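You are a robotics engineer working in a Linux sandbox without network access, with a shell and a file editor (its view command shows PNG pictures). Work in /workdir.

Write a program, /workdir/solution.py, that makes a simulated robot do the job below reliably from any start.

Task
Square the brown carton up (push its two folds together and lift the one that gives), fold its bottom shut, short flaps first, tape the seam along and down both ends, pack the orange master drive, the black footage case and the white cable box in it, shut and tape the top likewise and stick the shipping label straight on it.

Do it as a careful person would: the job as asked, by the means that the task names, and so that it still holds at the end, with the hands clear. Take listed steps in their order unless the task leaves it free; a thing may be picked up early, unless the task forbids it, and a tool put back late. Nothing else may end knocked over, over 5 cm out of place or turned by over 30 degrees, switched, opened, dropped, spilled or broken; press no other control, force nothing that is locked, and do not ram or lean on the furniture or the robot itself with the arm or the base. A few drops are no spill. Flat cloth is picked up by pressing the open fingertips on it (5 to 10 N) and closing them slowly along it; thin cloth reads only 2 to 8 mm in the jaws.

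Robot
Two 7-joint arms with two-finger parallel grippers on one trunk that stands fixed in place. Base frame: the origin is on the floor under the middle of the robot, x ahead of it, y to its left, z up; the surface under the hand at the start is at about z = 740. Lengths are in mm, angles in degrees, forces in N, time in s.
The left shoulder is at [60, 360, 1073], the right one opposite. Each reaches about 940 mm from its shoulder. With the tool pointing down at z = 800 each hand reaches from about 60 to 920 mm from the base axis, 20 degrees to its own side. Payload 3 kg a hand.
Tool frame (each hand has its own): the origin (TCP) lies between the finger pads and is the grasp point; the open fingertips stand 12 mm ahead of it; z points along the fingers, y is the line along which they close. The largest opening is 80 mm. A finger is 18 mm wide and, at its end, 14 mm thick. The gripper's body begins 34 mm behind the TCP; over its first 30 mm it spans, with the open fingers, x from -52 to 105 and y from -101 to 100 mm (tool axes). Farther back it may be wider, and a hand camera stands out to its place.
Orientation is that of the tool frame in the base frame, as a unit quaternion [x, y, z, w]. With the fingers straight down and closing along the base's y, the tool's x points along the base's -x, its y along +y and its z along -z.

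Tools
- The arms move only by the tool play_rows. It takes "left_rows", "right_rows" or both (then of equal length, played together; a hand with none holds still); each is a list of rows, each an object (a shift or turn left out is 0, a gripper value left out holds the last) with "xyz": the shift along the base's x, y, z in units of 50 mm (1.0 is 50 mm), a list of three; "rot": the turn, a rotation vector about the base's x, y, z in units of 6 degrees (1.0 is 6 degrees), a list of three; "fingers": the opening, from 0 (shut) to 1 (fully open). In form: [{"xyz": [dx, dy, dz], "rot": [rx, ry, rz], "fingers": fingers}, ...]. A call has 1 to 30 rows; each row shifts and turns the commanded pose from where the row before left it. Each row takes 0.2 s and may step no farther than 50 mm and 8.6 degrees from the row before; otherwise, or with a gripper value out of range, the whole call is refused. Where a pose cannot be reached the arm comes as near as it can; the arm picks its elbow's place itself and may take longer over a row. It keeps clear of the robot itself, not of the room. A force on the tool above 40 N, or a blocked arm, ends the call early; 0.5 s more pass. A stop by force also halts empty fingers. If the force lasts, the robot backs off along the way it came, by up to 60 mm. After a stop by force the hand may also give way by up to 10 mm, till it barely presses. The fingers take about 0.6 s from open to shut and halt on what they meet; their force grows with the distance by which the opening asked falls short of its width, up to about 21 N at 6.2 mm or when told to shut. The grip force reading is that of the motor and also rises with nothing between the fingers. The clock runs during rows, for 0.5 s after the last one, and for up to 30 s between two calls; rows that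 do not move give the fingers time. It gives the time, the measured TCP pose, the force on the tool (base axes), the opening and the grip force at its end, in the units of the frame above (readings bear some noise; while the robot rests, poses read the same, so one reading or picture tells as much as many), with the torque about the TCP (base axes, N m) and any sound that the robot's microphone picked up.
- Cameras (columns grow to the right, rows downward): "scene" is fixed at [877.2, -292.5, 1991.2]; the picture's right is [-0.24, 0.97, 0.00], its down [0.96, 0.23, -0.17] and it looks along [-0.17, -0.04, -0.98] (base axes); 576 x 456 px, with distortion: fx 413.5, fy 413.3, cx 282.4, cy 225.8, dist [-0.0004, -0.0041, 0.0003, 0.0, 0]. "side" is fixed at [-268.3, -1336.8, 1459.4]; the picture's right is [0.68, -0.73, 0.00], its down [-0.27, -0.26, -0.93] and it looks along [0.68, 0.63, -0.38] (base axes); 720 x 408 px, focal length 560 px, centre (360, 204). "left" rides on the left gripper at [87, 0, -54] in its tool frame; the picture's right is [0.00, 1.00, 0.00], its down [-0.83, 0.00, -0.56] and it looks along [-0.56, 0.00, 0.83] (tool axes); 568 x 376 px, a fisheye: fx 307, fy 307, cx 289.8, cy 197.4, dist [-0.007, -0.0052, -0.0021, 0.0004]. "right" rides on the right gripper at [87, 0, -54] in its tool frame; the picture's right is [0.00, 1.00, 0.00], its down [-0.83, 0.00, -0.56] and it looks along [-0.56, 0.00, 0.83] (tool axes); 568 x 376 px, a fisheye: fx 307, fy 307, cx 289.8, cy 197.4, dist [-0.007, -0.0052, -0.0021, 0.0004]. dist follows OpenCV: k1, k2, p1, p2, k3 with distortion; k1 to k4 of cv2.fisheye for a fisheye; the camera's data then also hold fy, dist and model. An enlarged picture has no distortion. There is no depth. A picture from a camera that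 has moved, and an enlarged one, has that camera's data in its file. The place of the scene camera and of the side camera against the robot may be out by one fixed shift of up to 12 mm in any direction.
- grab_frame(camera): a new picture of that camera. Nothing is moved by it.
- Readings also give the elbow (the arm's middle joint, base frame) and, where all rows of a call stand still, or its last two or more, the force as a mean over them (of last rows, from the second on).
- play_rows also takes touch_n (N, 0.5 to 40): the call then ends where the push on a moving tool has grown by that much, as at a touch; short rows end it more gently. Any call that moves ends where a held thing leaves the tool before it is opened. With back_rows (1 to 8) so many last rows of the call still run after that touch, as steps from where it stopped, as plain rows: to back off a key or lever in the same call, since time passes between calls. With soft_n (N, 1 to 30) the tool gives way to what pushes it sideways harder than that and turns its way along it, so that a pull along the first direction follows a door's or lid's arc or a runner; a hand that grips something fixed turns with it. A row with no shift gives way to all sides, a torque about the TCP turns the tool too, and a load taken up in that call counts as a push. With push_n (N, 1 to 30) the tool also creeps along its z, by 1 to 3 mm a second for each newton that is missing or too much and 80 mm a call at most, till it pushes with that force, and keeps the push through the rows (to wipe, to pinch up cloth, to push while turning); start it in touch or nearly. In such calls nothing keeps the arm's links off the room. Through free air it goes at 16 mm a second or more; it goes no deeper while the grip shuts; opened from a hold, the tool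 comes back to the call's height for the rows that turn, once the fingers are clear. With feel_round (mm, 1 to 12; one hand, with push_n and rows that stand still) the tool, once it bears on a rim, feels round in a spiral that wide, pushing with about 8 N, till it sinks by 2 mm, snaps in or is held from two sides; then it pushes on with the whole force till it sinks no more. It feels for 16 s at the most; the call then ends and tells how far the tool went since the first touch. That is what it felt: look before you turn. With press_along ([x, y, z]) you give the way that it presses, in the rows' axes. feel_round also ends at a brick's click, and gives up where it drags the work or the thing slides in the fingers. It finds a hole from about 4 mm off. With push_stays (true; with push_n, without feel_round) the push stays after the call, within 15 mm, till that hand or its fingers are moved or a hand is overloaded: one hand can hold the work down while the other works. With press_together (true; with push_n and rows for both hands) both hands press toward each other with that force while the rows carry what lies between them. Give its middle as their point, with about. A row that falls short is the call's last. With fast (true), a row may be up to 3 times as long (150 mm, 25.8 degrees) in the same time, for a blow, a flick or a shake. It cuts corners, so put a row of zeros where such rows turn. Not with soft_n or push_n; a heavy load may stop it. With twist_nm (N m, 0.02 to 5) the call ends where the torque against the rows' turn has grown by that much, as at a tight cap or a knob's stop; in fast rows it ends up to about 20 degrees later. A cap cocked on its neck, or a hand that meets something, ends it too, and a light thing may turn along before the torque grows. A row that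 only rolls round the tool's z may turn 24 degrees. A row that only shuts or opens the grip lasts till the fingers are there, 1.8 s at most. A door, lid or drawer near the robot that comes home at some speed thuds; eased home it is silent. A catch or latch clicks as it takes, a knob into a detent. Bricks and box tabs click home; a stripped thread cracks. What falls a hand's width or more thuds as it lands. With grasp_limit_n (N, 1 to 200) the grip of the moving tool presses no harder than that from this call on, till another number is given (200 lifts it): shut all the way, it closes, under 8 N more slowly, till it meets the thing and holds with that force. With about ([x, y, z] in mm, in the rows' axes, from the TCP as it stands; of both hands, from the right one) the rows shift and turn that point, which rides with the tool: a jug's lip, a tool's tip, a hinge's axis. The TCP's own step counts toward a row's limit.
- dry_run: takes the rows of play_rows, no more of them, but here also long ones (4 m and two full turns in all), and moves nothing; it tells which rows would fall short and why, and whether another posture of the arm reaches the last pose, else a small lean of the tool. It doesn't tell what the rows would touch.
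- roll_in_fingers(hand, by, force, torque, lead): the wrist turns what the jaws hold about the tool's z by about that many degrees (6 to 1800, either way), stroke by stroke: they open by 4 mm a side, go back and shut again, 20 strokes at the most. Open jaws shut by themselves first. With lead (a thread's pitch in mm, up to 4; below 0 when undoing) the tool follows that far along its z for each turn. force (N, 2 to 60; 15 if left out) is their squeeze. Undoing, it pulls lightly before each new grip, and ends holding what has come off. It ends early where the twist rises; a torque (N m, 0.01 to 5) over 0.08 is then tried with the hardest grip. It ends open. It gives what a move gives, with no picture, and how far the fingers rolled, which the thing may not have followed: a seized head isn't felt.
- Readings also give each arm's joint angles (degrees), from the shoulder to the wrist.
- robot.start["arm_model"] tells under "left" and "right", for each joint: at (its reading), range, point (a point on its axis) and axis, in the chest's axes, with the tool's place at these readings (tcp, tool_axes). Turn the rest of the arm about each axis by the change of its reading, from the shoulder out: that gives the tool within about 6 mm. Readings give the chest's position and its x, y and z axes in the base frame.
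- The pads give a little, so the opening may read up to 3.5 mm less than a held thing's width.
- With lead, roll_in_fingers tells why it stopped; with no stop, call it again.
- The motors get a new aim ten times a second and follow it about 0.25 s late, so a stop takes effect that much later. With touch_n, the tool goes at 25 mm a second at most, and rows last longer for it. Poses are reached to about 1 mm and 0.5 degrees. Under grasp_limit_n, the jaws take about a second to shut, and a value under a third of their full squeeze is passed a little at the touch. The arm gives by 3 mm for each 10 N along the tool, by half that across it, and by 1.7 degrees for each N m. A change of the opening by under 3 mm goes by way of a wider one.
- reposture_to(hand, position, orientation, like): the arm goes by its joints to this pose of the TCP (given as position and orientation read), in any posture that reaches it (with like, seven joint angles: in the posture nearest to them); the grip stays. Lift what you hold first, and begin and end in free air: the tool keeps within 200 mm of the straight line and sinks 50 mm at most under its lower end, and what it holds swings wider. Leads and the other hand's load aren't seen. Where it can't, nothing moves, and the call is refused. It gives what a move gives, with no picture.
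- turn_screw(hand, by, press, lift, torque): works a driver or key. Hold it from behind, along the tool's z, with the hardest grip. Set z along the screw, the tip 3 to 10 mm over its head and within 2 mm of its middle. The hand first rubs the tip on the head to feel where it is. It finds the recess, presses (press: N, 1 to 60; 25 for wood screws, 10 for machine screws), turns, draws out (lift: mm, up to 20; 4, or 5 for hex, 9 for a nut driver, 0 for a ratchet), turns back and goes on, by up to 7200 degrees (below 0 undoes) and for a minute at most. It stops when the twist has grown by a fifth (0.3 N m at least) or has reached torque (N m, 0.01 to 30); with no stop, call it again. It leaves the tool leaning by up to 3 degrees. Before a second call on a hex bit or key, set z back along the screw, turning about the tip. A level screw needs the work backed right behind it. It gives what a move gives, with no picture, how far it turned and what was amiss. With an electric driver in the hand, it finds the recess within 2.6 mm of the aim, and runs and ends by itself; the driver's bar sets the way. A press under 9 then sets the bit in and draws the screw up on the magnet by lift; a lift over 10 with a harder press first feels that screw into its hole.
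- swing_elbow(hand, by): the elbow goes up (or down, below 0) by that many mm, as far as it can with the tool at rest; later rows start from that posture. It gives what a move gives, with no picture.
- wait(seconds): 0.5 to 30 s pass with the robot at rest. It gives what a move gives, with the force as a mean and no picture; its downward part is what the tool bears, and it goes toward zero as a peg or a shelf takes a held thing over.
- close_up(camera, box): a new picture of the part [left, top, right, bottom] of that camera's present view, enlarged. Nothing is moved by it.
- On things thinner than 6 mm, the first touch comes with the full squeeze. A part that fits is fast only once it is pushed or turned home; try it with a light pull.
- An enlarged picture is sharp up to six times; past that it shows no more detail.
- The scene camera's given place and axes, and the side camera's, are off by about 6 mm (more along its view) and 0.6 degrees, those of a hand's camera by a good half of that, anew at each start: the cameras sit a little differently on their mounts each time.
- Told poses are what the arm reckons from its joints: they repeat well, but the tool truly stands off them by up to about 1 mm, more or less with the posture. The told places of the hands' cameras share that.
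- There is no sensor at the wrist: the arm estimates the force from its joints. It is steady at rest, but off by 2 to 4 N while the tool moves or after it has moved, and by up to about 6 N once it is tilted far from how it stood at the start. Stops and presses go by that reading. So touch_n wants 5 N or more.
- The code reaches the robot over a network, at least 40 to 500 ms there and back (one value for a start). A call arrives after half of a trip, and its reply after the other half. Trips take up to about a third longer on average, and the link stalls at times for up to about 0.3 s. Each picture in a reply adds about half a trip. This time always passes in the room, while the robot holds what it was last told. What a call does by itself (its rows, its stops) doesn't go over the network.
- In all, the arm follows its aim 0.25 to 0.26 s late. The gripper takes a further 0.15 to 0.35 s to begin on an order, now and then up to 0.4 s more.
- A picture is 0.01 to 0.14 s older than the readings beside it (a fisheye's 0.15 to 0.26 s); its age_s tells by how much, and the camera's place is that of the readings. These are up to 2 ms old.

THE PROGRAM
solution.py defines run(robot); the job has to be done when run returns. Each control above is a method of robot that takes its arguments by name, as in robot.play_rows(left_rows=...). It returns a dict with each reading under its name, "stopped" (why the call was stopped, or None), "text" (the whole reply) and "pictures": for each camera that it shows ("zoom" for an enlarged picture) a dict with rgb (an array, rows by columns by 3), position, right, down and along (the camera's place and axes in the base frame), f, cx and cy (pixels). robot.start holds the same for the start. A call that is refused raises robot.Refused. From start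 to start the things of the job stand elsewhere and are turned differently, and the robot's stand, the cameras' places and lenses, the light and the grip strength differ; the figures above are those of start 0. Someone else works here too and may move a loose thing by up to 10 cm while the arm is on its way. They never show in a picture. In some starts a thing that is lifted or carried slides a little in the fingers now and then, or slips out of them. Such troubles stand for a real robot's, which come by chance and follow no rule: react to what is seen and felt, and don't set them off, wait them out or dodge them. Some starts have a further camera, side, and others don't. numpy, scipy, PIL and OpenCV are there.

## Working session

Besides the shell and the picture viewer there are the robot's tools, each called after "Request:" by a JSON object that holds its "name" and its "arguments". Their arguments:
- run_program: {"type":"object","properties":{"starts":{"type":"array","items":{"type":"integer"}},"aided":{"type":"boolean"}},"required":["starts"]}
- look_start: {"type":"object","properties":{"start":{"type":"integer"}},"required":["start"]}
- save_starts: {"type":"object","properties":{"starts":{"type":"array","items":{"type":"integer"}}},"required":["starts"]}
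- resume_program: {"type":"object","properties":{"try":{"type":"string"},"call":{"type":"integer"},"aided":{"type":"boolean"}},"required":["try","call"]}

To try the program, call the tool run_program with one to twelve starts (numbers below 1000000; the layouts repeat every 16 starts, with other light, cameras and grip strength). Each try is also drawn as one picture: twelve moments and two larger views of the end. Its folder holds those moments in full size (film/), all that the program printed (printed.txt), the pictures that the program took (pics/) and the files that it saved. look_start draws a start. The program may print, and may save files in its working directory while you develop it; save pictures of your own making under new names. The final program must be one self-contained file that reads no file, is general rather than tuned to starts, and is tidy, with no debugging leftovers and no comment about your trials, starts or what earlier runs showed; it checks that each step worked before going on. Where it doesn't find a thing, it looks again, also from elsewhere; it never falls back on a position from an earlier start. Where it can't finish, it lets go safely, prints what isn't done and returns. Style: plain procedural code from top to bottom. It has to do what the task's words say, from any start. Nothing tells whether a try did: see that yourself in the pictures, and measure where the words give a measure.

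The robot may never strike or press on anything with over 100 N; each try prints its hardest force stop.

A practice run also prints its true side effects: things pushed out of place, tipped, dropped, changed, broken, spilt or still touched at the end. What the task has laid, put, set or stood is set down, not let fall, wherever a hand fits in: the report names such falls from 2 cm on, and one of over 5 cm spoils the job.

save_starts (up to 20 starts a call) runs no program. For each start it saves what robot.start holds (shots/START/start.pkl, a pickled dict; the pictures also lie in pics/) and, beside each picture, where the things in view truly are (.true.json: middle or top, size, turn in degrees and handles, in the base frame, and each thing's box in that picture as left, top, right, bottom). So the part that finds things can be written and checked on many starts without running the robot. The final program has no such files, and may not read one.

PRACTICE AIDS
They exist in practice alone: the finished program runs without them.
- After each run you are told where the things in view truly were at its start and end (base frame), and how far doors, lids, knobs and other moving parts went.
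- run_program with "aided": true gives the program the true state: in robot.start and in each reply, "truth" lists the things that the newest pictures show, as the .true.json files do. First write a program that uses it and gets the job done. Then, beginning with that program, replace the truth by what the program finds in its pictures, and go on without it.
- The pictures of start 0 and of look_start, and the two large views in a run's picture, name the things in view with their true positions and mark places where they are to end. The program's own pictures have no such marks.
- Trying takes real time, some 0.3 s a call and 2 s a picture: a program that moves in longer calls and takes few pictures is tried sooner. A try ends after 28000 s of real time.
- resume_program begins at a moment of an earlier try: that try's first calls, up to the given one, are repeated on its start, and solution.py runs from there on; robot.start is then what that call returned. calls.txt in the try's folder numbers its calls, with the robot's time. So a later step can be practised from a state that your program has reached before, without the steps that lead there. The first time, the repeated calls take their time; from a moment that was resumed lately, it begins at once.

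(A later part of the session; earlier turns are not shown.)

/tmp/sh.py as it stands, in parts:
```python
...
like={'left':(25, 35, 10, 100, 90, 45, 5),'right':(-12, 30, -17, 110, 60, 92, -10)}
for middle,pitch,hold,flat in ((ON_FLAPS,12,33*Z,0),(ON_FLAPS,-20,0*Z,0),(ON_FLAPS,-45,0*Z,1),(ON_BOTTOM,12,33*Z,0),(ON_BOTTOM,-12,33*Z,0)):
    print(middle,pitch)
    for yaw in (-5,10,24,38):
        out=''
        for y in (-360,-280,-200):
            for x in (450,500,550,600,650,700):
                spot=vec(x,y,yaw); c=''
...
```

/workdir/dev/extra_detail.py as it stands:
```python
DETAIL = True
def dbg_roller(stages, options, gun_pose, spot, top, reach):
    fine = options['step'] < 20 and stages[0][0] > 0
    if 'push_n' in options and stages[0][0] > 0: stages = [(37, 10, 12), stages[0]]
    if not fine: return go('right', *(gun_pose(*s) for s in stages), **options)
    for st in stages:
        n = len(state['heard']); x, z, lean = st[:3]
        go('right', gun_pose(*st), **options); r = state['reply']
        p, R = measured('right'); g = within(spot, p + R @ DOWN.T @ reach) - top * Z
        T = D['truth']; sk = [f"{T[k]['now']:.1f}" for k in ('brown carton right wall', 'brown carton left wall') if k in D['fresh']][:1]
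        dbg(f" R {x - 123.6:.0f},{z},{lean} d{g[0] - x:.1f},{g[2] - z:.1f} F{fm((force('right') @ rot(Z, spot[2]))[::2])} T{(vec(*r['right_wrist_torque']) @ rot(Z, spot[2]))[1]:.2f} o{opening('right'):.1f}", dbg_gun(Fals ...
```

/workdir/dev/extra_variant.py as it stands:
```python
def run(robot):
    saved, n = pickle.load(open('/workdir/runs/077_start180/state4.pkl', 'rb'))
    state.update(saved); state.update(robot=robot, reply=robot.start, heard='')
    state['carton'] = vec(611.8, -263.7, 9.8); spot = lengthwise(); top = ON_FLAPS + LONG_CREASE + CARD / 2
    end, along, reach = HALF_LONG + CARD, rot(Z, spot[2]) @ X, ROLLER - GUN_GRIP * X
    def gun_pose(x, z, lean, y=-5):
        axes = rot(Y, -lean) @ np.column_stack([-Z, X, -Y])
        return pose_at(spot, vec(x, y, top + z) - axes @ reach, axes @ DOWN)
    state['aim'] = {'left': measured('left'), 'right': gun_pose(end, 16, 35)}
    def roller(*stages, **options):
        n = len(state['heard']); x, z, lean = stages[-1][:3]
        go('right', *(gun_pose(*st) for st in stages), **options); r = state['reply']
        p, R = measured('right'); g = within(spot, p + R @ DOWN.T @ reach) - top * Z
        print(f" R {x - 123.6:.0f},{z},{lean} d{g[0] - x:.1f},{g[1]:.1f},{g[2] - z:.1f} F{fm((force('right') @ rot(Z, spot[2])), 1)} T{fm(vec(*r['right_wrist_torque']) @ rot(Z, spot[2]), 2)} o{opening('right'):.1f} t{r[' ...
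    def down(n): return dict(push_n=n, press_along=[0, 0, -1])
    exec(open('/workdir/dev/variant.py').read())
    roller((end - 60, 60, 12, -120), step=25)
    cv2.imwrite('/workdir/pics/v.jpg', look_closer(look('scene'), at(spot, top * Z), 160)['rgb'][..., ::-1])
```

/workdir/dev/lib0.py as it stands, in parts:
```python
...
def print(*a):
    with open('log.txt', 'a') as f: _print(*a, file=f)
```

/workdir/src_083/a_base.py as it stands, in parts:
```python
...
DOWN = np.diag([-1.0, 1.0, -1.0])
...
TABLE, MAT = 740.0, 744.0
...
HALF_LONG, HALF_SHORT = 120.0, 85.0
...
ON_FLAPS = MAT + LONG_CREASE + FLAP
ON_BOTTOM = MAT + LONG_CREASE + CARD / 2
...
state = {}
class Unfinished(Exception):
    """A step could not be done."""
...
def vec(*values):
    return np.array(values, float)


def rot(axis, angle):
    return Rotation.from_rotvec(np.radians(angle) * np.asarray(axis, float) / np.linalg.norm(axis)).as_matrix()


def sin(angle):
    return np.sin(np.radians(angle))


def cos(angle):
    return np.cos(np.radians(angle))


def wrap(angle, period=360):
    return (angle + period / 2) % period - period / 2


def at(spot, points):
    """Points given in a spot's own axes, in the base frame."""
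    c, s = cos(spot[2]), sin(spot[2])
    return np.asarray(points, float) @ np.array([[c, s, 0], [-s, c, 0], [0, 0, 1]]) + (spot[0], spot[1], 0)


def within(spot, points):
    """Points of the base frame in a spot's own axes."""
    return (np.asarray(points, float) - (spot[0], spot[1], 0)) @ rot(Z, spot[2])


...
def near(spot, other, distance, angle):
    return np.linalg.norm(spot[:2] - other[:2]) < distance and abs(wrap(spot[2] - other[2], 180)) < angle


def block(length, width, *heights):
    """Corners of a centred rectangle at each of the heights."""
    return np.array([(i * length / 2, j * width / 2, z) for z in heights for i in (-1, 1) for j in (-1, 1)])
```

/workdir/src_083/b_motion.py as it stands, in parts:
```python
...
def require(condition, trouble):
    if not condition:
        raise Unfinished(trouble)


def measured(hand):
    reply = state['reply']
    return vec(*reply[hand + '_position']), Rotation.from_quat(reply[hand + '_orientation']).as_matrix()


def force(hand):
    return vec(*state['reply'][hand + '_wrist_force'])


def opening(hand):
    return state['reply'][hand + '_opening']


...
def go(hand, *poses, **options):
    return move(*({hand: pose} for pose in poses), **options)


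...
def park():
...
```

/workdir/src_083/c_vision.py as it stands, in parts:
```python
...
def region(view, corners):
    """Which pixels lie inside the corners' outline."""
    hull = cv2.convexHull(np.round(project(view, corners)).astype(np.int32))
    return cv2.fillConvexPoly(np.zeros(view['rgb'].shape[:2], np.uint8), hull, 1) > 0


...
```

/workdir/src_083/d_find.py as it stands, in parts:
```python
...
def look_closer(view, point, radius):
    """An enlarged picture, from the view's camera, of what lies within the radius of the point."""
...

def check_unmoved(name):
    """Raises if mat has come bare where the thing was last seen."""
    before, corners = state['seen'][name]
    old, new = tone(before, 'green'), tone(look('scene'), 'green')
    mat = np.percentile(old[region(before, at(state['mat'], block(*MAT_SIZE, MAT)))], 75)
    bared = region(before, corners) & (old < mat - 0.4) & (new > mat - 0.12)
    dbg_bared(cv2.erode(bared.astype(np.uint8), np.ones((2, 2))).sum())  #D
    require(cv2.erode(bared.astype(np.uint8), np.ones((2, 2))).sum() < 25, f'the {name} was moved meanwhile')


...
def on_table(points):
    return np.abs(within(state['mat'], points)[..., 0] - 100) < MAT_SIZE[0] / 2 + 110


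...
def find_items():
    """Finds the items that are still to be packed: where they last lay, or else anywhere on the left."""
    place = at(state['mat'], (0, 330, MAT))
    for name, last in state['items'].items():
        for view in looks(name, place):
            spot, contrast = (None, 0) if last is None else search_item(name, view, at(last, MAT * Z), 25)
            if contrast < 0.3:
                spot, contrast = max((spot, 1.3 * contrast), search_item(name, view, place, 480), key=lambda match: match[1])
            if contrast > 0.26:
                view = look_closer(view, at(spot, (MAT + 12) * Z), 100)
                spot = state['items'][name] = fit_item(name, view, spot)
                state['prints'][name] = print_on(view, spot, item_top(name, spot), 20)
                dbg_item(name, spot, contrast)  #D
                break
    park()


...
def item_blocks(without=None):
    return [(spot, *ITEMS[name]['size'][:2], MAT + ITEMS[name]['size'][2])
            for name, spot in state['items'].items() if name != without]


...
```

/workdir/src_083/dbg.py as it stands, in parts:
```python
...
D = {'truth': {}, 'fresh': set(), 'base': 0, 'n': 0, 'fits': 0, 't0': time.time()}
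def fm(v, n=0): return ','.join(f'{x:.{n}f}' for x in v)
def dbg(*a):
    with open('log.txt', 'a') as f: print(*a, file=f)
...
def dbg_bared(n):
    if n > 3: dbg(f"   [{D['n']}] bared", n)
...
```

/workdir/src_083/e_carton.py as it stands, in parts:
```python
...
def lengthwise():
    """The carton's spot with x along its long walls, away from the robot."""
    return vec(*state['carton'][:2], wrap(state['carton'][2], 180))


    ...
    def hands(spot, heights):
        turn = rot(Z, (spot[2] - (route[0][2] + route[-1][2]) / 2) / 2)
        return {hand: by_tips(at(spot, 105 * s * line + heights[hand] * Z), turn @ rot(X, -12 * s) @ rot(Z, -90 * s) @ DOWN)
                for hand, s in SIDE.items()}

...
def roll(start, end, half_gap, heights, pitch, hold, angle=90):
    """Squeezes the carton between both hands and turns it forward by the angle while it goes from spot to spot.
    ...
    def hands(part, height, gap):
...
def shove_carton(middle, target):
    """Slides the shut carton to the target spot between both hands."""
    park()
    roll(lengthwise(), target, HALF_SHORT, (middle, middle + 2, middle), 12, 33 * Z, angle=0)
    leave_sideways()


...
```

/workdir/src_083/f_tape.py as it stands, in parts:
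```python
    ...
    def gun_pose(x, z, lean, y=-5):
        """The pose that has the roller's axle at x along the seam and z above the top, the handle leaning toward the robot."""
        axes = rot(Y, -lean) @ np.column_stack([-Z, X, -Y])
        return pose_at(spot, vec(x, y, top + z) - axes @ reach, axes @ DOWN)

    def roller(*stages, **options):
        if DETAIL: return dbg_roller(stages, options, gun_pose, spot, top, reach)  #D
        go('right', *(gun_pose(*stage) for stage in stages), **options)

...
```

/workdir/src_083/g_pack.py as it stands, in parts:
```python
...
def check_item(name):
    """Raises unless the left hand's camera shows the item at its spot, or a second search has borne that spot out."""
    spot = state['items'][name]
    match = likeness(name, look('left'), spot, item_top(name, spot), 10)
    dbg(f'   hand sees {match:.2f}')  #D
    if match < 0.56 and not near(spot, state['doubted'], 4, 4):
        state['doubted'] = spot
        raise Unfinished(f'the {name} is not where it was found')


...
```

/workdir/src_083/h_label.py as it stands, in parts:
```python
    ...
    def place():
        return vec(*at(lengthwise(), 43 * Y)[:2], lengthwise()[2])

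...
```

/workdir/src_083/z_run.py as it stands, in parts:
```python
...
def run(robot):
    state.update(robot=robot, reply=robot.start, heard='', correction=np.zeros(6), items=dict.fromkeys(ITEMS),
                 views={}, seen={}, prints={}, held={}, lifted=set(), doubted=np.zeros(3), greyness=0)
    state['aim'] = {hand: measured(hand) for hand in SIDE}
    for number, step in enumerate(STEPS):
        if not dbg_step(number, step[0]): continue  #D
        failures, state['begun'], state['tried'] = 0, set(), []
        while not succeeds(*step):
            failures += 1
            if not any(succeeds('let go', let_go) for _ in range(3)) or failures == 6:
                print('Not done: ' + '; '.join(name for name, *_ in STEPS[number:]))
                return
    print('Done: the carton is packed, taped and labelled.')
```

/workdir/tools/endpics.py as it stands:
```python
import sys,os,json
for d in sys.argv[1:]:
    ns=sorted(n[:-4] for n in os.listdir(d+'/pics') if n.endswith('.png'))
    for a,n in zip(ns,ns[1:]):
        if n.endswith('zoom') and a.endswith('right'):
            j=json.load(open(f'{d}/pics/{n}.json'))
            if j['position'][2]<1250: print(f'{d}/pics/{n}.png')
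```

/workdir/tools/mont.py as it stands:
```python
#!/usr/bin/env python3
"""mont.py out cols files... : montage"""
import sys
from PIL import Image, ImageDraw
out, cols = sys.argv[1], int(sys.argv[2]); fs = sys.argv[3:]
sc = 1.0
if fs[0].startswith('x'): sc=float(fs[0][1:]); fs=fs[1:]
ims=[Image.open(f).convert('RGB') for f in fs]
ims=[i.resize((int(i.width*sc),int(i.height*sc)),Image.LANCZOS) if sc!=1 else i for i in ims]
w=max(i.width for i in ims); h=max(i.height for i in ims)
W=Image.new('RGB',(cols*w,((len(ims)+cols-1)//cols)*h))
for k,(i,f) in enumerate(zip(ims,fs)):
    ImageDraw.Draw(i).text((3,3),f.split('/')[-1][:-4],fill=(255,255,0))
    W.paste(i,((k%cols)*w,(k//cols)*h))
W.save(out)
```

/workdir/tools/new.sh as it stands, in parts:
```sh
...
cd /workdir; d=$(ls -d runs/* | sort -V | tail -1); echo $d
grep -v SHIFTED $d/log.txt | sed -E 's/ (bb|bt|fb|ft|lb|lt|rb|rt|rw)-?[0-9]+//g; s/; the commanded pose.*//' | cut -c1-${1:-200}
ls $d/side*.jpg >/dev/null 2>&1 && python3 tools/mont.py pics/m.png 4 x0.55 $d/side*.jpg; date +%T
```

```bash
cd /workdir && grep -n "^def block" -A5 src/*.py | cut -d- -f3-; grep -n "^def item_blocks" -A5 src/*.py | cut -d- -f3-; grep -n "^def find_carton" -A26 src/*.py | cut -d- -f3-; cat >> /tmp/sh.py <<'E'
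E
python3 - <<'E'
s=open('/tmp/sh.py').read()
s=s.replace("((ON_FLAPS,12,33*Z,0),(ON_FLAPS,-20,0*Z,0),(ON_FLAPS,-45,0*Z,1),(ON_BOTTOM,12,33*Z,0),(ON_BOTTOM,-12,33*Z,0))","((ON_FLAPS,0,33*Z,0),(ON_BOTTOM,0,33*Z,0))").replace("(-5,10,24,38)","(-15,0,8,15,22)").replace("(-360,-280,-200)","(-400,-335,-285,-200)").replace("(450,500,550,600,650,700)","(410,460,510,560,610,660,710)")
open('/tmp/sh.py','w').write(s)
E
python3 /tmp/sh.py
```

```text
src/a_base.py:102:def block(length, width, *heights):
    """Corners of a centred rectangle at each of the heights."""
    return np.array([(i * length / 2, j * width / 2, z) for z in heights for i in (-1, 1) for j in (-1, 1)])

src/d_find.py:314:def item_blocks(without=None):
    return [(spot, *ITEMS[name]['size'][:2], MAT + ITEMS[name]['size'][2])
            for name, spot in state['items'].items() if name != without]


def obstacles(without=None):
src/d_find.py:273:def find_carton(*shapes):
    """Finds the carton near where it was left. Tells whether it is more like the first of the shapes than like the others."""
    place, offsets = at(state['carton'], ON_FLAPS * Z), range(-100, 101, 25)
    guesses = [(*state['carton'] + (x, y, yaw), 0) for x in offsets for y in offsets for yaw in (0, -12, 12, -24, 24)]
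    for view in looks('carton', place):
        view = look_closer(view, place, 260)
        fits = [fit_outline(view, 'warm', shape, guesses, (12, 5, 1.5)) for shape in shapes]
        best = np.argmax([contrast for _, contrast in fits])
        fit, contrast = fits[best]
        dbg_carton(view, shapes[best], fit, [contrast for _, contrast in fits])  #D
        if contrast > 0.14:
            state.update(carton=fit[:3], skew=fit[3])
            remember('carton', fit, shapes[best](fit[3]))
            return best == 0


def tape_contrast(view, places, along):
    """How much warmer, or brighter with glare, the seam shows at each of these places than the card on both sides."""
    patch = np.array([u * along + v * Y for u in range(-4, 5, 2) for v in range(-6, 7, 2)])
    patches = at(lengthwise(), [[place + y * Y + patch for y in (-46, 0, 46)] for place in places])
    tones = [np.median(sample(view, kind, patches), axis=-1) for kind in ('warm', 'bright')]
    return np.max([np.min(values[:, 1:2] - values[:, ::2], axis=1) for values in tones], axis=0)


def seam_places(top):
    return [vec(x, 11, top) for x in range(-110, 111, 5)]

880.0 0
  -15 .. .. .. .. .. 3. 3. | .. .. .. .. .. .. 3. | .. .. .. .. .. .. 3. | .. .. .. .. .. .. .. | 
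    0 .. .. .. .. .. .. 33 | .. .. .. .. .. .. .. | .. .. .. .. .. .. .. | .. .. .. .. .. .. .. | 
    8 .. .. .. .. .. .3 .3 | .. .. .. .. .. .. .3 | .. .. .. .. .. .. .. | .. .. .. .. .. .. .. | 
   15 .. .. .. .. .3 .3 .3 | .. .. .. .. .. .3 .1 | .. .. .. .. .. .. .3 | .. .. .. .. .. .. .3 | 
   22 .. .. .. .3 .3 .3 .3 | .. .. .. .. .3 .3 .3 | .. .. .. .. .. .3 .2 | .. .. .. .. .. .0 .3 | 
796.8 0
  -15 .. .. .. .. 3. 3. 3. | .. .. .. .. .. 3. 3. | .. .. .. .. .. .. 3. | .. .. .. .. .. .. .. | 
    0 .. .. .. .. .. .. 33 | .. .. .. .. .. .. .. | .. .. .. .. .. .. .. | .. .. .. .. .. .. .. | 
    8 .. .. .. .. .. .3 33 | .. .. .. .. .. .. .3 | .. .. .. .. .. .. .. | .. .. .. .. .. .. .. | 
   15 .. .. .. .. .3 .3 33 | .. .. .. .. .. .3 .2 | .. .. .. .. .. .. .3 | .. .. .. .. .. .. .3 | 
   22 3. .. .. .3 .3 .2 .3 | 3. .. .. .. .3 .3 .3 | 3. .. .. .. .. .3 .2 | .. .. .. .. .. .0 .2 | 
```

```bash
cd /workdir && PYTHONPATH=tools:$PYTHONPATH python3 - <<'E'
import glob
def rep(a,b):
    fs=[f for f in glob.glob('/workdir/src/*.py') if a in open(f).read()]
    assert len(fs)==1 and open(fs[0]).read().count(a)==1,(a,fs)
    s=open(fs[0]).read(); open(fs[0],'w').write(s.replace(a,b))
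rep('''    """Slides the shut carton to the target spot between both hands."""
    park()
    roll(lengthwise(), target, HALF_SHORT, (middle, middle + 2, middle), 12, 33 * Z, angle=0)
''','''    """Slides the shut carton to the target spot between both hands. Their squeeze turns it where they could not reach round it."""
    park()
    state['carton'] = lengthwise()
    state['carton'][2] -= np.clip(state['carton'][2] - np.interp(state['carton'][0], (520, 660), (24, 5)), 0, 18)
    roll(lengthwise(), target, HALF_SHORT, (middle, middle + 2, middle), 0, 33 * Z, angle=0)
''')
rep('''def check_unmoved(name):
''','''def doubt(name, place):
    """Raises, unless the search after an earlier doubt has found the thing at the same place."""
    earlier, state['doubted'][name] = state['doubted'].get(name, 0), place[:2]
    require(np.linalg.norm(place[:2] - earlier) < 4, f'the {name} is not where it was found')


def check_unmoved(name):
''')
rep('''    dbg_bared(cv2.erode(bared.astype(np.uint8), np.ones((2, 2))).sum())  #D
    require(cv2.erode(bared.astype(np.uint8), np.ones((2, 2))).sum() < 25, f'the {name} was moved meanwhile')
''','''    for spot, length, width, top in item_blocks():
        bared &= ~region(before, at(spot, block(length + 30, width + 30, TABLE, top + 10)))
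    dbg_bared(cv2.erode(bared.astype(np.uint8), np.ones((2, 2))).sum())  #D
    if cv2.erode(bared.astype(np.uint8), np.ones((2, 2))).sum() > 25:
        doubt(name, corners.mean(0))
''')
rep('''    """Raises unless the left hand's camera shows the item at its spot, or a second search has borne that spot out."""
''','''    """Raises unless the left hand's camera shows the item at its spot."""
''')
rep('''    if match < 0.56 and not near(spot, state['doubted'], 4, 4):
        state['doubted'] = spot
        raise Unfinished(f'the {name} is not where it was found')
''','''    if match < 0.56:
        doubt(name, spot)
''')
rep("lifted=set(), doubted=np.zeros(3), greyness=0)","lifted=set(), greyness=0)")
rep('''        failures, state['begun'], state['tried'] = 0, set(), []
''','''        state.update(begun=set(), tried=[], doubted={})
        failures = 0
''')
rep("failures == 6","failures == 8")
rep('''            if contrast > 0.26:
                view = look_closer(view, at(spot, (MAT + 12) * Z), 100)''','''            if contrast > 0.26 and on_table(at(spot, MAT * Z) + 10 * X):
                view = look_closer(view, at(spot, (MAT + 12) * Z), 100)''')
E
grep -n "^def square_up" -A24 src/e_carton.py | cut -d- -f2-; cp dev/extra_detail.py src/extra.py; cat > src/extra.py <<'E'
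DETAIL = True
def dbg_roller(stages, options, gun_pose, spot, top, reach):
    n = len(state['heard']); x, z, lean = stages[-1][:3]
    go('right', *(gun_pose(*s) for s in stages), **options); r = state['reply']
    p, R = measured('right'); g = within(spot, p + R @ DOWN.T @ reach) - top * Z
    T = D['truth']; c = T.get('brown carton'); sk = [f"{T[k]['now']:.1f}" for k in ('brown carton right wall', 'brown carton left wall') if k in D['fresh']][:1]
    dbg(f" R {x:.0f},{z},{lean} d{g[0] - x:.1f},{g[1]:.0f},{g[2] - z:.1f} F{fm((force('right') @ rot(Z, spot[2])))} L{fm((force('left') @ rot(Z, spot[2])))} T{(vec(*r['right_wrist_torque']) @ rot(Z, spot[2]))[1]:.2f} o{opening('right'):.1f}", dbg_gun(False), 'c', fm(within(spot, c['centre'])[:2]), f"{wrap(c['yaw'] - spot[2], 180):.0f}", 'sk', *sk, state['heard'][n:])
_g = dbg_gun
def dbg_gun(say=True): return '' if say else _g(False)
E
./mk.sh 4
```

```text
109:def square_up():
    for _ in range(6):
        find_label()
        find_gun()
        find_items()
        find_flat_carton()
        route = flat_route()
        fold = (*at(route[-1], (-FLAT_SIZE[0] / 2 - 14, -25, 0))[:2], route[-1][2])
        needed = [(spot, *FLAT_SIZE, MAT + 13) for spot in route[1:]] + [(fold, 26, 30, MAT + 13)]
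        if items_on(needed):
            move_item_aside(items_on(needed)[0], needed, [(route[0], *FLAT_SIZE, MAT + 13)])
        elif len(route) > 1:
            drag_flat_carton(route)
        else:
            open_carton()
            find_carton(lying_shape)
            return require(state['skew'] > -20, 'the carton fell flat again')
    raise Unfinished('the flat carton could not be laid ready')


# ---------------------------------------------------------------- turning the carton

def roll(start, end, half_gap, heights, pitch, hold, angle=90):
    """Squeezes the carton between both hands and turns it forward by the angle while it goes from spot to spot.
```

Request:
{"name": "run_program", "arguments": {"starts": [204,195,170,180], "aided": true}}

```text
start 204: the program ran to its end; ended at 401 s after 177 calls; force stops 0; side effects: none; picture: runs/084_start204/film.png
truly, at the start (base frame, mm): brown carton middle [524.0, -184.0, 746.0], turned -89.0 degrees; orange master drive middle [402.0, 207.0, 755.0], turned 103.0 degrees; brown carton inside top [480.0, -184.0, 832.0], turned -89.0 degrees; black footage case middle [546.0, 74.0, 756.0], turned -176.0 degrees; white cable box middle [525.0, 248.0, 758.0], turned -147.0 degrees; shipping label middle [627.0, 42.0, 819.0], turned -89.0 degrees; brown carton back bottom flap middle [432.0, -355.0, 756.0], turned to 0.0 degrees (shut 90.0, open 0.0); brown carton back wall middle [526.0, -354.0, 756.0], turned to 178.0 degrees (shut 90.0, open 0.0); brown carton right bottom flap middle [436.0, -390.0, 749.0], turned to -0.0 degrees (shut 90.0, open 0.0); green packing mat middle [540.0, -268.0, 742.0], turned -89.0 degrees; brown carton right wall middle [526.0, -389.0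, 749.0], turned to 2.0 degrees (shut 90.0, open 0.0); brown carton front bottom flap middle [430.0, -185.0, 746.0], turned to 0.0 degrees (shut 90.0, open 0.0); brown carton left bottom flap middle [434.0, -150.0, 753.0], turned to 0.0 degrees (shut 90.0, open 0.0); label feeder middle [653.0, 43.0, 781.0], turned -89.0 degrees; brown carton left wall middle [524.0, -149.0, 753.0], turned to 2.0 degrees (shut 90.0, open 0.0); brown carton back top flap middle [620.0, -353.0, 756.0], turned to 0.0 degrees (shut 90.0, open 0.0)
truly, at the end (base frame, mm): brown carton middle [609.0, -351.0, 880.0], turned 15.0 degrees; orange master drive middle [402.0, 207.0, 755.0], turned 103.0 degrees; brown carton inside top [587.0, -267.0, 925.0], turned 15.0 degrees; black footage case middle [546.0, 74.0, 756.0], turned -176.0 degrees; white cable box middle [525.0, 248.0, 758.0], turned -147.0 degrees; shipping label middle [627.0, 42.0, 819.0], turned -89.0 degrees; brown carton right bottom flap middle [665.0, -244.0, 925.0], turned to 93.3 degrees (shut 90.0, open 0.0); brown carton right wall middle [707.0, -234.0, 880.0], turned to 87.8 degrees (shut 90.0, open 0.0); brown carton back bottom flap middle [581.0, -223.0, 931.0], turned to 90.2 degrees (shut 90.0, open 0.0); brown carton front bottom flap middle [598.0, -309.0, 931.0], turned to 90.3 degrees (shut 90.0, open 0.0); brown carton back wall middle [570.0, -182.0, 880.0], turned to 92.2 degrees (shut 90.0, open 0.0); brown carton left bottom flap middle [514.0, -288.0, 925.0], turned to 93.1 degrees (shut 90.0, open 0.0); brown carton right top flap middle [707.0, -235.0, 791.0], turned to 0.0 degrees (shut 90.0, open 0.0); brown carton left wall middle [472.0, -298.0, 880.0], turned to 87.8 degrees (shut 90.0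, open 0.0); brown carton back top flap middle [570.0, -183.0, 787.0], turned to 1.4 degrees (shut 90.0, open 0.0); brown carton front top flap middle [609.0, -350.0, 787.0], turned to 1.1 degrees (shut 90.0, open 0.0)
truly, parts that move: brown carton back bottom flap turns from 90 (shut) to 0 (open) degrees: 0 at the start, 0 to 90.3 on the way, 90.2 at the end; brown carton back wall turns from 90 (shut) to 0 (open) degrees: 178 at the start, 47.4 to 178 on the way, 92.2 at the end; brown carton right bottom flap turns from 90 (shut) to 0 (open) degrees: -0 at the start, -0 to 161.2 on the way, 93.3 at the end; brown carton right wall turns from 90 (shut) to 0 (open) degrees: 2 at the start, 2 to 132.6 on the way, 87.8 at the end; brown carton front bottom flap turns from 90 (shut) to 0 (open) degrees: 0 at the start, -0.1 to 90.4 on the way, 90.3 at the end; brown carton left bottom flap turns from 90 (shut) to 0 (open) degrees: 0 at the start, 0 to 163.5 on the way, 93.1 at the end; brown carton left wall turns from 90 (shut) to 0 (open) degrees: 2 at the start, 2 to 132.6 on the way, 87.8 at the end; brown carton back top flap turns from 90 (shut) to 0 (open) degrees: 0 at the start, 0 to 2.2 on the way, 1.4 at the end
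Done: the carton is packed, taped and labelled.

start 195: the program ran to its end; ended at 655 s after 302 calls; force stops 0; side effects: none; picture: runs/084_start195/film.png
truly, at the start (base frame, mm): brown carton middle [492.0, -159.0, 746.0], turned -11.0 degrees; orange master drive middle [450.0, 100.0, 755.0], turned -88.0 degrees; brown carton inside top [484.0, -203.0, 832.0], turned -11.0 degrees; black footage case middle [576.0, 404.0, 752.0], turned 28.0 degrees; white cable box middle [407.0, 177.0, 760.0], turned -81.0 degrees; shipping label middle [635.0, 140.0, 819.0], turned -90.0 degrees; label feeder middle [661.0, 140.0, 781.0], turned -90.0 degrees; brown carton left bottom flap middle [441.0, -241.0, 753.0], turned to 0.0 degrees (shut 90.0, open 0.0); brown carton front bottom flap middle [475.0, -251.0, 746.0], turned to 0.0 degrees (shut 90.0, open 0.0); brown carton left wall middle [458.0, -152.0, 753.0], turned to 2.0 degrees (shut 90.0, open 0.0); green packing mat middle [545.0, -170.0, 742.0], turned -90.0 degrees; brown carton left top flap middle [474.0, -64.0, 753.0], turned to 0.0 degrees (shut 90.0, open 0.0); brown carton back bottom flap middle [642.0, -283.0, 756.0], turned to 0.0 degrees (shut 90.0, open 0.0); brown carton front top flap middle [510.0, -67.0, 746.0], turned to 0.0 degrees (shut 90.0, open 0.0); brown carton back wall middle [659.0, -190.0, 756.0], turned to 178.0 degrees (shut 90.0, open 0.0); brown carton right bottom flap middle [677.0, -285.0, 749.0], turned to -0.0 degrees (shut 90.0, open 0.0)
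truly, at the end (base frame, mm): brown carton middle [613.0, -348.0, 880.0], turned 17.0 degrees; orange master drive middle [450.0, 100.0, 755.0], turned -88.0 degrees; brown carton inside top [587.0, -265.0, 925.0], turned 17.0 degrees; black footage case middle [576.0, 404.0, 752.0], turned 28.0 degrees; white cable box middle [407.0, 177.0, 760.0], turned -81.0 degrees; shipping label middle [635.0, 140.0, 819.0], turned -90.0 degrees; brown carton right bottom flap middle [665.0, -239.0, 925.0], turned to 92.4 degrees (shut 90.0, open 0.0); brown carton right wall middle [707.0, -228.0, 880.0], turned to 87.8 degrees (shut 90.0, open 0.0); brown carton back bottom flap middle [580.0, -221.0, 931.0], turned to 90.3 degrees (shut 90.0, open 0.0); brown carton front bottom flap middle [600.0, -307.0, 931.0], turned to 90.3 degrees (shut 90.0, open 0.0); brown carton back wall middle [568.0, -180.0, 880.0], turned to 92.2 degrees (shut 90.0, open 0.0); brown carton left bottom flap middle [515.0, -289.0, 925.0], turned to 92.6 degrees (shut 90.0, open 0.0); brown carton right top flap middle [707.0, -228.0, 791.0], turned to 0.0 degrees (shut 90.0, open 0.0); brown carton left wall middle [474.0, -300.0, 880.0], turned to 87.8 degrees (shut 90.0, open 0.0); brown carton back top flap middle [568.0, -181.0, 787.0], turned to 1.5 degrees (shut 90.0, open 0.0); brown carton front top flap middle [612.0, -347.0, 787.0], turned to 1.0 degrees (shut 90.0, open 0.0)
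truly, parts that move: brown carton left bottom flap turns from 90 (shut) to 0 (open) degrees: 0 at the start, 0 to 163.6 on the way, 92.6 at the end; brown carton front bottom flap turns from 90 (shut) to 0 (open) degrees: 0 at the start, -0.3 to 90.4 on the way, 90.3 at the end; brown carton left wall turns from 90 (shut) to 0 (open) degrees: 2 at the start, 2 to 132.5 on the way, 87.8 at the end; brown carton left top flap turns from 90 (shut) to 0 (open) degrees: 0 at the start, 0 to 0.3 on the way, 0.2 at the end; brown carton back bottom flap turns from 90 (shut) to 0 (open) degrees: 0 at the start, 0 to 90.3 on the way, 90.3 at the end; brown carton front top flap turns from 90 (shut) to 0 (open) degrees: 0 at the start, 0 to 1.6 on the way, 1 at the end; brown carton back wall turns from 90 (shut) to 0 (open) degrees: 178 at the start, 47.5 to 178 on the way, 92.2 at the end; brown carton right bottom flap turns from 90 (shut) to 0 (open) degrees: -0 at the start, -0.1 to 164.1 on the way, 92.4 at the end
An attempt to tape the bottom failed: the tape does not run along the seam and down both ends
Done: the carton is packed, taped and labelled.

start 170: the program ran to its end; ended at 435 s after 189 calls; force stops 0; side effects: none; picture: runs/084_start170/film.png
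truly, at the start (base frame, mm): brown carton middle [573.0, -72.0, 746.0], turned -90.0 degrees; orange master drive middle [647.0, 309.0, 755.0], turned -77.0 degrees; brown carton inside top [529.0, -71.0, 832.0], turned -90.0 degrees; black footage case middle [522.0, 105.0, 756.0], turned -113.0 degrees; white cable box middle [448.0, 305.0, 760.0], turned -24.0 degrees; shipping label middle [679.0, 153.0, 819.0], turned -90.0 degrees; brown carton back top flap middle [666.0, -242.0, 756.0], turned to 0.0 degrees (shut 90.0, open 0.0); brown carton back wall middle [572.0, -242.0, 756.0], turned to 178.0 degrees (shut 90.0, open 0.0); green packing mat middle [588.0, -157.0, 742.0], turned -90.0 degrees; brown carton right wall middle [572.0, -277.0, 749.0], turned to 2.0 degrees (shut 90.0, open 0.0); brown carton front top flap middle [667.0, -72.0, 746.0], turned to 0.0 degrees (shut 90.0, open 0.0); brown carton left top flap middle [663.0, -37.0, 753.0], turned to 0.0 degrees (shut 90.0, open 0.0); brown carton back bottom flap middle [478.0, -241.0, 756.0], turned to 0.0 degrees (shut 90.0, open 0.0); brown carton left wall middle [573.0, -37.0, 753.0], turned to 2.0 degrees (shut 90.0, open 0.0); brown carton right bottom flap middle [482.0, -276.0, 749.0], turned to -0.0 degrees (shut 90.0, open 0.0); brown carton front bottom flap middle [479.0, -71.0, 746.0], turned to 0.0 degrees (shut 90.0, open 0.0)
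truly, at the end (base frame, mm): brown carton middle [614.0, -350.0, 880.0], turned 17.0 degrees; orange master drive middle [647.0, 309.0, 755.0], turned -77.0 degrees; brown carton inside top [590.0, -267.0, 925.0], turned 17.0 degrees; black footage case middle [572.0, 190.0, 756.0], turned -100.0 degrees; white cable box middle [448.0, 305.0, 760.0], turned -24.0 degrees; shipping label middle [680.0, 153.0, 819.0], turned -90.0 degrees; brown carton right bottom flap middle [668.0, -242.0, 926.0], turned to 91.4 degrees (shut 90.0, open 0.0); brown carton right wall middle [709.0, -231.0, 880.0], turned to 87.8 degrees (shut 90.0, open 0.0); brown carton back bottom flap middle [583.0, -223.0, 931.0], turned to 90.2 degrees (shut 90.0, open 0.0); brown carton front bottom flap middle [602.0, -309.0, 931.0], turned to 90.3 degrees (shut 90.0, open 0.0); brown carton back wall middle [571.0, -182.0, 880.0], turned to 92.2 degrees (shut 90.0, open 0.0); brown carton left bottom flap middle [518.0, -290.0, 926.0], turned to 91.7 degrees (shut 90.0, open 0.0); brown carton right top flap middle [709.0, -232.0, 791.0], turned to -0.0 degrees (shut 90.0, open 0.0); brown carton left wall middle [476.0, -301.0, 880.0], turned to 87.8 degrees (shut 90.0, open 0.0); brown carton back top flap middle [571.0, -183.0, 787.0], turned to 1.5 degrees (shut 90.0, open 0.0); brown carton front top flap middle [614.0, -349.0, 787.0], turned to 1.1 degrees (shut 90.0, open 0.0)
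truly, parts that move: brown carton back top flap turns from 90 (shut) to 0 (open) degrees: 0 at the start, 0 to 3.1 on the way, 1.5 at the end; brown carton back wall turns from 90 (shut) to 0 (open) degrees: 178 at the start, 47.4 to 178 on the way, 92.2 at the end; brown carton right wall turns from 90 (shut) to 0 (open) degrees: 2 at the start, 2 to 132.6 on the way, 87.8 at the end; brown carton front top flap turns from 90 (shut) to 0 (open) degrees: 0 at the start, 0 to 1.2 on the way, 1.1 at the end; brown carton left top flap turns from 90 (shut) to 0 (open) degrees: 0 at the start, 0 to 0 on the way, 0 at the end; brown carton back bottom flap turns from 90 (shut) to 0 (open) degrees: 0 at the start, 0 to 90.3 on the way, 90.2 at the end; brown carton left wall turns from 90 (shut) to 0 (open) degrees: 2 at the start, 2 to 132.6 on the way, 87.8 at the end; brown carton right bottom flap turns from 90 (shut) to 0 (open) degrees: -0 at the start, -0 to 162.8 on the way, 91.4 at the end
Done: the carton is packed, taped and labelled.

start 180: the program ran to its end; ended at 587 s after 268 calls; force stops 0; side effects: none; picture: runs/084_start180/film.png
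truly, at the start (base frame, mm): brown carton middle [656.0, -181.0, 746.0], turned -90.0 degrees; orange master drive middle [583.0, 24.0, 755.0], turned 96.0 degrees; brown carton inside top [611.0, -181.0, 832.0], turned -90.0 degrees; black footage case middle [567.0, 122.0, 756.0], turned -46.0 degrees; white cable box middle [644.0, 313.0, 758.0], turned 171.0 degrees; shipping label middle [785.0, 90.0, 819.0], turned -90.0 degrees; brown carton back bottom flap middle [562.0, -351.0, 756.0], turned to 0.0 degrees (shut 90.0, open 0.0); brown carton back wall middle [655.0, -351.0, 756.0], turned to 178.0 degrees (shut 90.0, open 0.0); brown carton right bottom flap middle [565.0, -386.0, 749.0], turned to -0.0 degrees (shut 90.0, open 0.0); brown carton front bottom flap middle [562.0, -181.0, 746.0], turned to 0.0 degrees (shut 90.0, open 0.0); brown carton left bottom flap middle [566.0, -146.0, 753.0], turned to 0.0 degrees (shut 90.0, open 0.0); brown carton right wall middle [655.0, -386.0, 749.0], turned to 2.0 degrees (shut 90.0, open 0.0); brown carton left wall middle [656.0, -146.0, 753.0], turned to 2.0 degrees (shut 90.0, open 0.0); green packing mat middle [695.0, -220.0, 742.0], turned -90.0 degrees; brown carton back top flap middle [749.0, -351.0, 756.0], turned to 0.0 degrees (shut 90.0, open 0.0); brown carton front top flap middle [750.0, -181.0, 746.0], turned to 0.0 degrees (shut 90.0, open 0.0)
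truly, at the end (base frame, mm): brown carton middle [631.0, -343.0, 880.0], turned 11.0 degrees; orange master drive middle [583.0, 24.0, 755.0], turned 96.0 degrees; brown carton inside top [615.0, -258.0, 925.0], turned 11.0 degrees; black footage case middle [567.0, 122.0, 756.0], turned -46.0 degrees; white cable box middle [644.0, 314.0, 758.0], turned 171.0 degrees; shipping label middle [785.0, 90.0, 819.0], turned -90.0 degrees; brown carton right bottom flap middle [691.0, -243.0, 927.0], turned to 90.6 degrees (shut 90.0, open 0.0); brown carton right wall middle [734.0, -235.0, 880.0], turned to 90.5 degrees (shut 90.0, open 0.0); brown carton front bottom flap middle [623.0, -300.0, 931.0], turned to 90.3 degrees (shut 90.0, open 0.0); brown carton back bottom flap middle [605.0, -215.0, 931.0], turned to 90.2 degrees (shut 90.0, open 0.0); brown carton back wall middle [597.0, -173.0, 880.0], turned to 89.5 degrees (shut 90.0, open 0.0); brown carton left bottom flap middle [537.0, -272.0, 927.0], turned to 90.8 degrees (shut 90.0, open 0.0); brown carton right top flap middle [734.0, -235.0, 791.0], turned to 0.0 degrees (shut 90.0, open 0.0); brown carton left wall middle [494.0, -281.0, 880.0], turned to 90.5 degrees (shut 90.0, open 0.0); brown carton front top flap middle [631.0, -342.0, 787.0], turned to 1.1 degrees (shut 90.0, open 0.0); brown carton back top flap middle [597.0, -173.0, 787.0], turned to 1.0 degrees (shut 90.0, open 0.0)
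truly, parts that move: brown carton back bottom flap turns from 90 (shut) to 0 (open) degrees: 0 at the start, -0.1 to 90.3 on the way, 90.2 at the end; brown carton back wall turns from 90 (shut) to 0 (open) degrees: 178 at the start, 45.7 to 178 on the way, 89.5 at the end; brown carton right bottom flap turns from 90 (shut) to 0 (open) degrees: -0 at the start, -0 to 162.5 on the way, 90.6 at the end; brown carton front bottom flap turns from 90 (shut) to 0 (open) degrees: 0 at the start, -0.3 to 90.3 on the way, 90.3 at the end; brown carton left bottom flap turns from 90 (shut) to 0 (open) degrees: 0 at the start, 0 to 161.5 on the way, 90.8 at the end; brown carton right wall turns from 90 (shut) to 0 (open) degrees: 2 at the start, 2 to 134.3 on the way, 90.5 at the end; brown carton left wall turns from 90 (shut) to 0 (open) degrees: 2 at the start, 2 to 134.3 on the way, 90.5 at the end; brown carton back top flap turns from 90 (shut) to 0 (open) degrees: 0 at the start, 0 to 2.5 on the way, 1 at the end
An attempt to tape the bottom failed: the tape does not run along the seam and down both ends
Done: the carton is packed, taped and labelled.
```

```bash
cd /workdir && for s in 195 180 204; do echo == $s; grep " R \|\] down\|tape end -1" runs/084_start$s/log.txt | sed -E 's/ [bflr][bt][0-9]+//g; s/\|r [-0-9,]+ //' | cut -c1-130 | sed '/tape end/q' | sed '1,3d'; done; A=runs/084_start180/pics; B=runs/084_start195/pics; python3 tools/endpics.py runs/084_start180 | tr ' ' '\n' | head -3 > /tmp/l; python3 tools/endpics.py runs/084_start195 | tr ' ' '\n' | head -3 >> /tmp/l; python3 tools/mont.py /workdir/pics/m.png 6 x0.42 $(cat /tmp/l)
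```

```text
== 195
 R 132,-6,-2 d-0.9,-7,-0.2 F-3,-2,-7 L-3,1,12 T-0.58 o21.8 g30,17,4 a0,-2 c -7,-80 -1 sk 87.7 rip, rip
 R 124,16,35 d-1.1,-5,-1.3 F-2,-2,-6 L-2,1,11 T-0.30 o21.8 g30,17,4 a0,-2 c -6,-80 -1 sk 87.7 
 R 59,10,12 d3.4,-5,5.3 F-3,-3,13 L-2,0,10 T-1.16 o22.4 g30,18,4 a2,-1 c -6,-79 -1 sk 87.7 rip, rip
 R 15,10,12 d3.4,-5,5.3 F-1,-3,10 L-2,1,11 T-0.96 o22.4 g30,19,4 a2,-1 c -6,-80 -1 sk 87.7 rip, rip
 R -118,10,12 d1.6,-4,5.3 F-1,-2,9 L-0,1,12 T-0.86 o21.8 g30,18,4 a1,-1 c -6,-81 -1 sk 87.7 snap
 R -124,9,45 d2.4,-4,2.1 F-2,-3,-0 L-0,1,12 T-1.10 o21.8 g30,17,4 a0,-1 c -6,-81 -1 sk 87.7 
 R -146,-10,100 d-1.5,-4,-1.8 F-4,-3,-6 L-1,2,12 T-0.30 o21.8 g30,17,4 a-0,-0 c -6,-81 -1 sk 87.7 
[179] down 11 32  d5,2,-2 F-3,-3,-6 o22 
[180] down 11 32 rip d8,4,-2 F-7,-5,-5 o22 rip1
 R -137,-45,60 d-0.7,-5,-0.7 F-7,-3,-7 L2,1,12 T0.05 o21.8 g30,17,5 a-0,0 c -2,-81 -1 sk 87.8 
 R -135,-45,45 d-2.3,-5,-1.3 F-7,-3,-7 L2,-0,11 T0.25 o21.8 g30,18,5 a0,0 c -2,-80 -1 sk 87.8 
 R -133,-45,38 d-3.8,-6,-1.3 F-11,-4,-5 L3,2,12 T0.48 o22.1 g30,17,5 a-0,0 c 2,-80 0 sk 87.8 snap
 R -172,-46,40 d1.6,-5,-0.2 F-3,-3,-5 L3,1,11 T-0.35 o22.1 g30,17,4 a-0,-0 c 1,-80 0 sk 87.8 
 R -100,30,0 d1.9,-221,-0.3 F-5,-3,-6 L2,2,12 T-0.31 o21.8 g30,18,4 a0,-0 c -1,-81 0 sk 87.8 
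   tape end -1 0.37 along -0.02
== 180
 R 124,16,35 d1.4,-7,-1.8 F2,-2,-2 L-1,1,16 T0.01 o22.0 g29,18,4 a0,-1 c -5,-83 0 sk 87.7 
 R 59,10,12 d5.3,-6,3.9 F2,-2,15 L-2,2,15 T-0.48 o22.6 g28,19,5 a3,-1 c -5,-83 0 sk 87.7 rip, rip
 R 15,10,12 d4.1,-6,4.1 F3,0,10 L-1,1,15 T-0.32 o22.6 g29,19,5 a3,-1 c -5,-83 0 sk 87.7 
 R -118,10,12 d4.9,-7,4.1 F3,-1,10 L-0,1,13 T-0.36 o22.0 g29,18,5 a0,0 c -5,-84 0 sk 87.7 snap
 R -124,9,45 d4.4,-7,1.7 F-1,-2,6 L-0,2,14 T-0.44 o22.0 g28,17,6 a0,0 c -5,-84 0 sk 87.7 
 R -146,-10,100 d2.9,-6,-0.4 F-0,-2,-0 L-2,2,16 T0.14 o22.0 g29,18,6 a1,0 c -5,-84 0 sk 87.7 
[140] down 7 34  d8,-0,0 F-4,-3,-0 o22 rw88 
[141] down 7 34 rip, rip d11,0,0 F-2,-1,1 o22 rw90 rip2
 R -135,-45,60 d-0.1,-5,-0.8 F-3,-2,-2 L-0,1,14 T0.46 o22.0 g29,17,5 a-0,0 c 3,-85 1 sk 89.8 
 R -133,-45,45 d-1.4,-5,-1.2 F-5,-2,-2 L-0,1,15 T0.57 o22.0 g29,17,6 a-1,0 c 3,-85 1 sk 89.8 
 R -131,-45,38 d-2.6,-5,0.1 F-7,-2,1 L1,-0,14 T0.85 o22.3 g29,16,6 a-1,0 c 6,-84 1 sk 90.5 snap
 R -170,-46,40 d1.5,-5,-0.0 F1,-2,-0 L0,1,15 T0.10 o22.0 g29,17,6 a-1,0 c 6,-84 1 sk 90.5 
 R -100,30,0 d1.7,-222,-0.1 F-0,-1,-0 L-1,2,16 T-0.19 o22.0 g29,17,5 a-0,-0 c 5,-84 0 sk 90.5 
   tape end -1 0.55 along -0.02
== 204
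 R 124,16,35 d-0.0,-5,-1.1 F1,2,-7 L-0,-0,15 T0.65 o22.0 g28,17,4 a-0,-2 c -7,-85 -0 sk 87.7 
 R 59,10,12 d3.7,-5,3.4 F-0,2,7 L-0,-1,15 T0.23 o23.1 g28,19,4 a4,-2 c -7,-85 -0 sk 87.7 rip, rip
 R 15,10,12 d5.4,-5,3.3 F2,3,10 L0,-2,14 T-0.01 o22.8 g28,18,3 a4,-2 c -7,-85 -0 sk 87.7 rip, rip
 R -118,10,12 d3.7,-4,3.5 F2,4,11 L-1,0,13 T0.02 o22.8 g28,18,3 a3,-2 c -7,-86 -0 sk 87.7 rip, rip, rip, rip, riprip
 R -124,9,45 d1.2,-4,0.3 F-1,3,-1 L-1,0,13 T0.39 o22.0 g28,17,3 a1,-1 c -7,-86 -0 sk 87.7 rip
 R -146,-10,100 d-0.1,-3,-1.1 F-1,2,-4 L-1,1,14 T0.76 o22.0 g28,18,4 a1,-1 c -6,-85 -0 sk 87.7 rip
[142] down 8 33  d6,3,-0 F-6,-0,-5 o22 rw88 
[143] down 8 33 rip, rip d8,4,-0 F-6,1,-3 o22 rw88 rip2
 R -137,-45,60 d0.1,-6,-0.5 F-6,2,-7 L3,-1,14 T1.07 o22.0 g28,16,4 a-0,-1 c -1,-84 1 sk 87.7 
 R -135,-45,45 d-1.1,-7,-0.1 F-6,1,-7 L3,-1,13 T1.18 o22.0 g29,17,4 a-0,-0 c -1,-84 1 sk 87.8 
 R -133,-45,38 d-1.8,-6,0.3 F-5,2,-5 L4,0,13 T1.17 o22.4 g30,15,4 a-2,-0 c 0,-85 1 sk 87.8 snap
 R -172,-46,40 d1.6,-7,0.4 F1,2,-6 L4,0,13 T0.57 o22.4 g30,16,3 a-2,-1 c 0,-85 1 sk 87.8 
 R -100,30,0 d3.4,-222,1.2 F-1,3,-6 L1,1,15 T0.53 o22.0 g29,17,5 a1,-0 c -1,-84 1 sk 87.8 
   tape end -1 0.48 along 0.42
```

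View /workdir/pics/m.png

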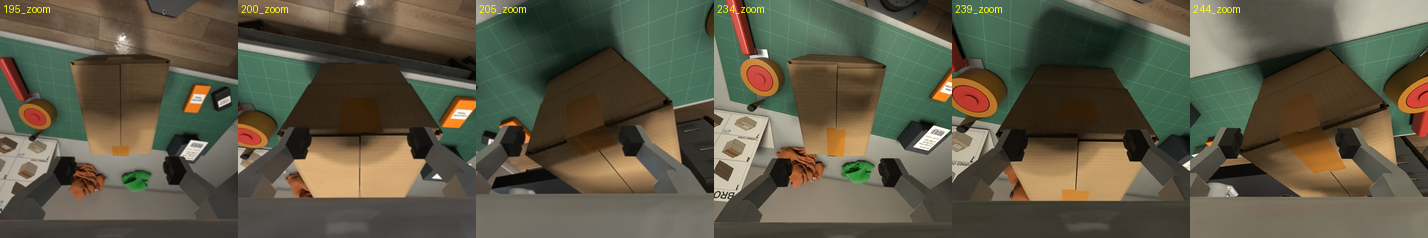

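```bash
cd /workdir && cp src/extra.py dev/extra_detail2.py && cp dev/extra_variant.py src/extra.py && sed -i "s/state.update(robot=robot, reply=robot.start, heard='')/state.update(robot=robot, reply=robot.start, heard='', doubted={})/" src/extra.py && cat > dev/variant.py <<'E'
for st in ((end - 14, 7, 35, 2), (end - 35, 7, 30, 6), (end - 65, 10, 12, 10)): roller(st, step=4, turn=3)
for st in ((37, 10, 12, 13), (15, 10, 12, 16), (-10, 10, 12, 19), (-35, 10, 12, 22)): roller(st, step=4, **down(10))
E
./mk.sh 4; python3 - <<'E'
import glob,re,numpy as np
R={4:[],10:[]}
for f in sorted(glob.glob('runs/0[6-8]*_start*/log.txt')):
    step=None; lastc=None
    for l in open(f):
        m=re.match(r'== (\d+)',l)
        if m: step=int(m[1]); lastc=None
        m=re.match(r'\[\d+\] carton ([-\d.,]+) c\S+( err ([-\d.,]+))?',l)
        if m: lastc=(eval(m[1]),eval(m[3]), re.search(r'yaw ([-\d.]+)',l)) if m[3] else None
        if re.match(r'\[\d+\] held',l) and lastc and step in R:
            a=np.radians(lastc[0][2]); e=lastc[1]
            dy=(float(lastc[2][1])-lastc[0][2]+90)%180-90 if lastc[2] else np.nan
            R[step].append((-(e[0]*np.cos(a)+e[1]*np.sin(a)),-(-e[0]*np.sin(a)+e[1]*np.cos(a)),dy))
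for k,v in R.items():
    v=np.array(v); print(k,len(v),'true minus found (along, across, yaw): mean',np.nanmean(v,0).round(1),'sd',np.nanstd(v,0).round(1),'min',np.nanmin(v,0).round(1),'max',np.nanmax(v,0).round(1))
E
grep -n "y=-\?[0-9]" src_0*/f_tape.py | grep gun_pose | cut -c1-90
```

```text
src_034/f_tape.py:8:def gun_pose(spot, x, z, lean, y=0):
src_039/f_tape.py:41:    def gun_pose(x, z, lean, y=0):
src_041/f_tape.py:27:    def gun_pose(x, z, lean, y=-5):
src_052/f_tape.py:128:    def gun_pose(x, z, lean, y=-5):
src_055/f_tape.py:128:    def gun_pose(x, z, lean, y=-5):
src_062/f_tape.py:128:    def gun_pose(x, z, lean, y=-5):
src_063b/f_tape.py:128:    def gun_pose(x, z, lean, y=-5):
src_064/f_tape.py:134:    def gun_pose(x, z, lean, y=-5):
src_066/f_tape.py:131:    def gun_pose(x, z, lean, y=-5):
src_072/f_tape.py:159:    def gun_pose(x, z, lean, y=-5):
src_076/f_tape.py:160:    def gun_pose(x, z, lean, y=-5):
src_083/f_tape.py:160:    def gun_pose(x, z, lean, y=-5):<stdin>:15: RuntimeWarning: Mean of empty slice
numpy/lib/_nanfunctions_impl.py:2015: RuntimeWarning: Degrees of freedom <= 0 for slice.
  var = nanvar(a, axis=axis, dtype=dtype, out=out, ddof=ddof,
Traceback (most recent call last):
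  File "<stdin>", line 15, in <module>
ValueError: zero-size array to reduction operation fmin which has no identity
```

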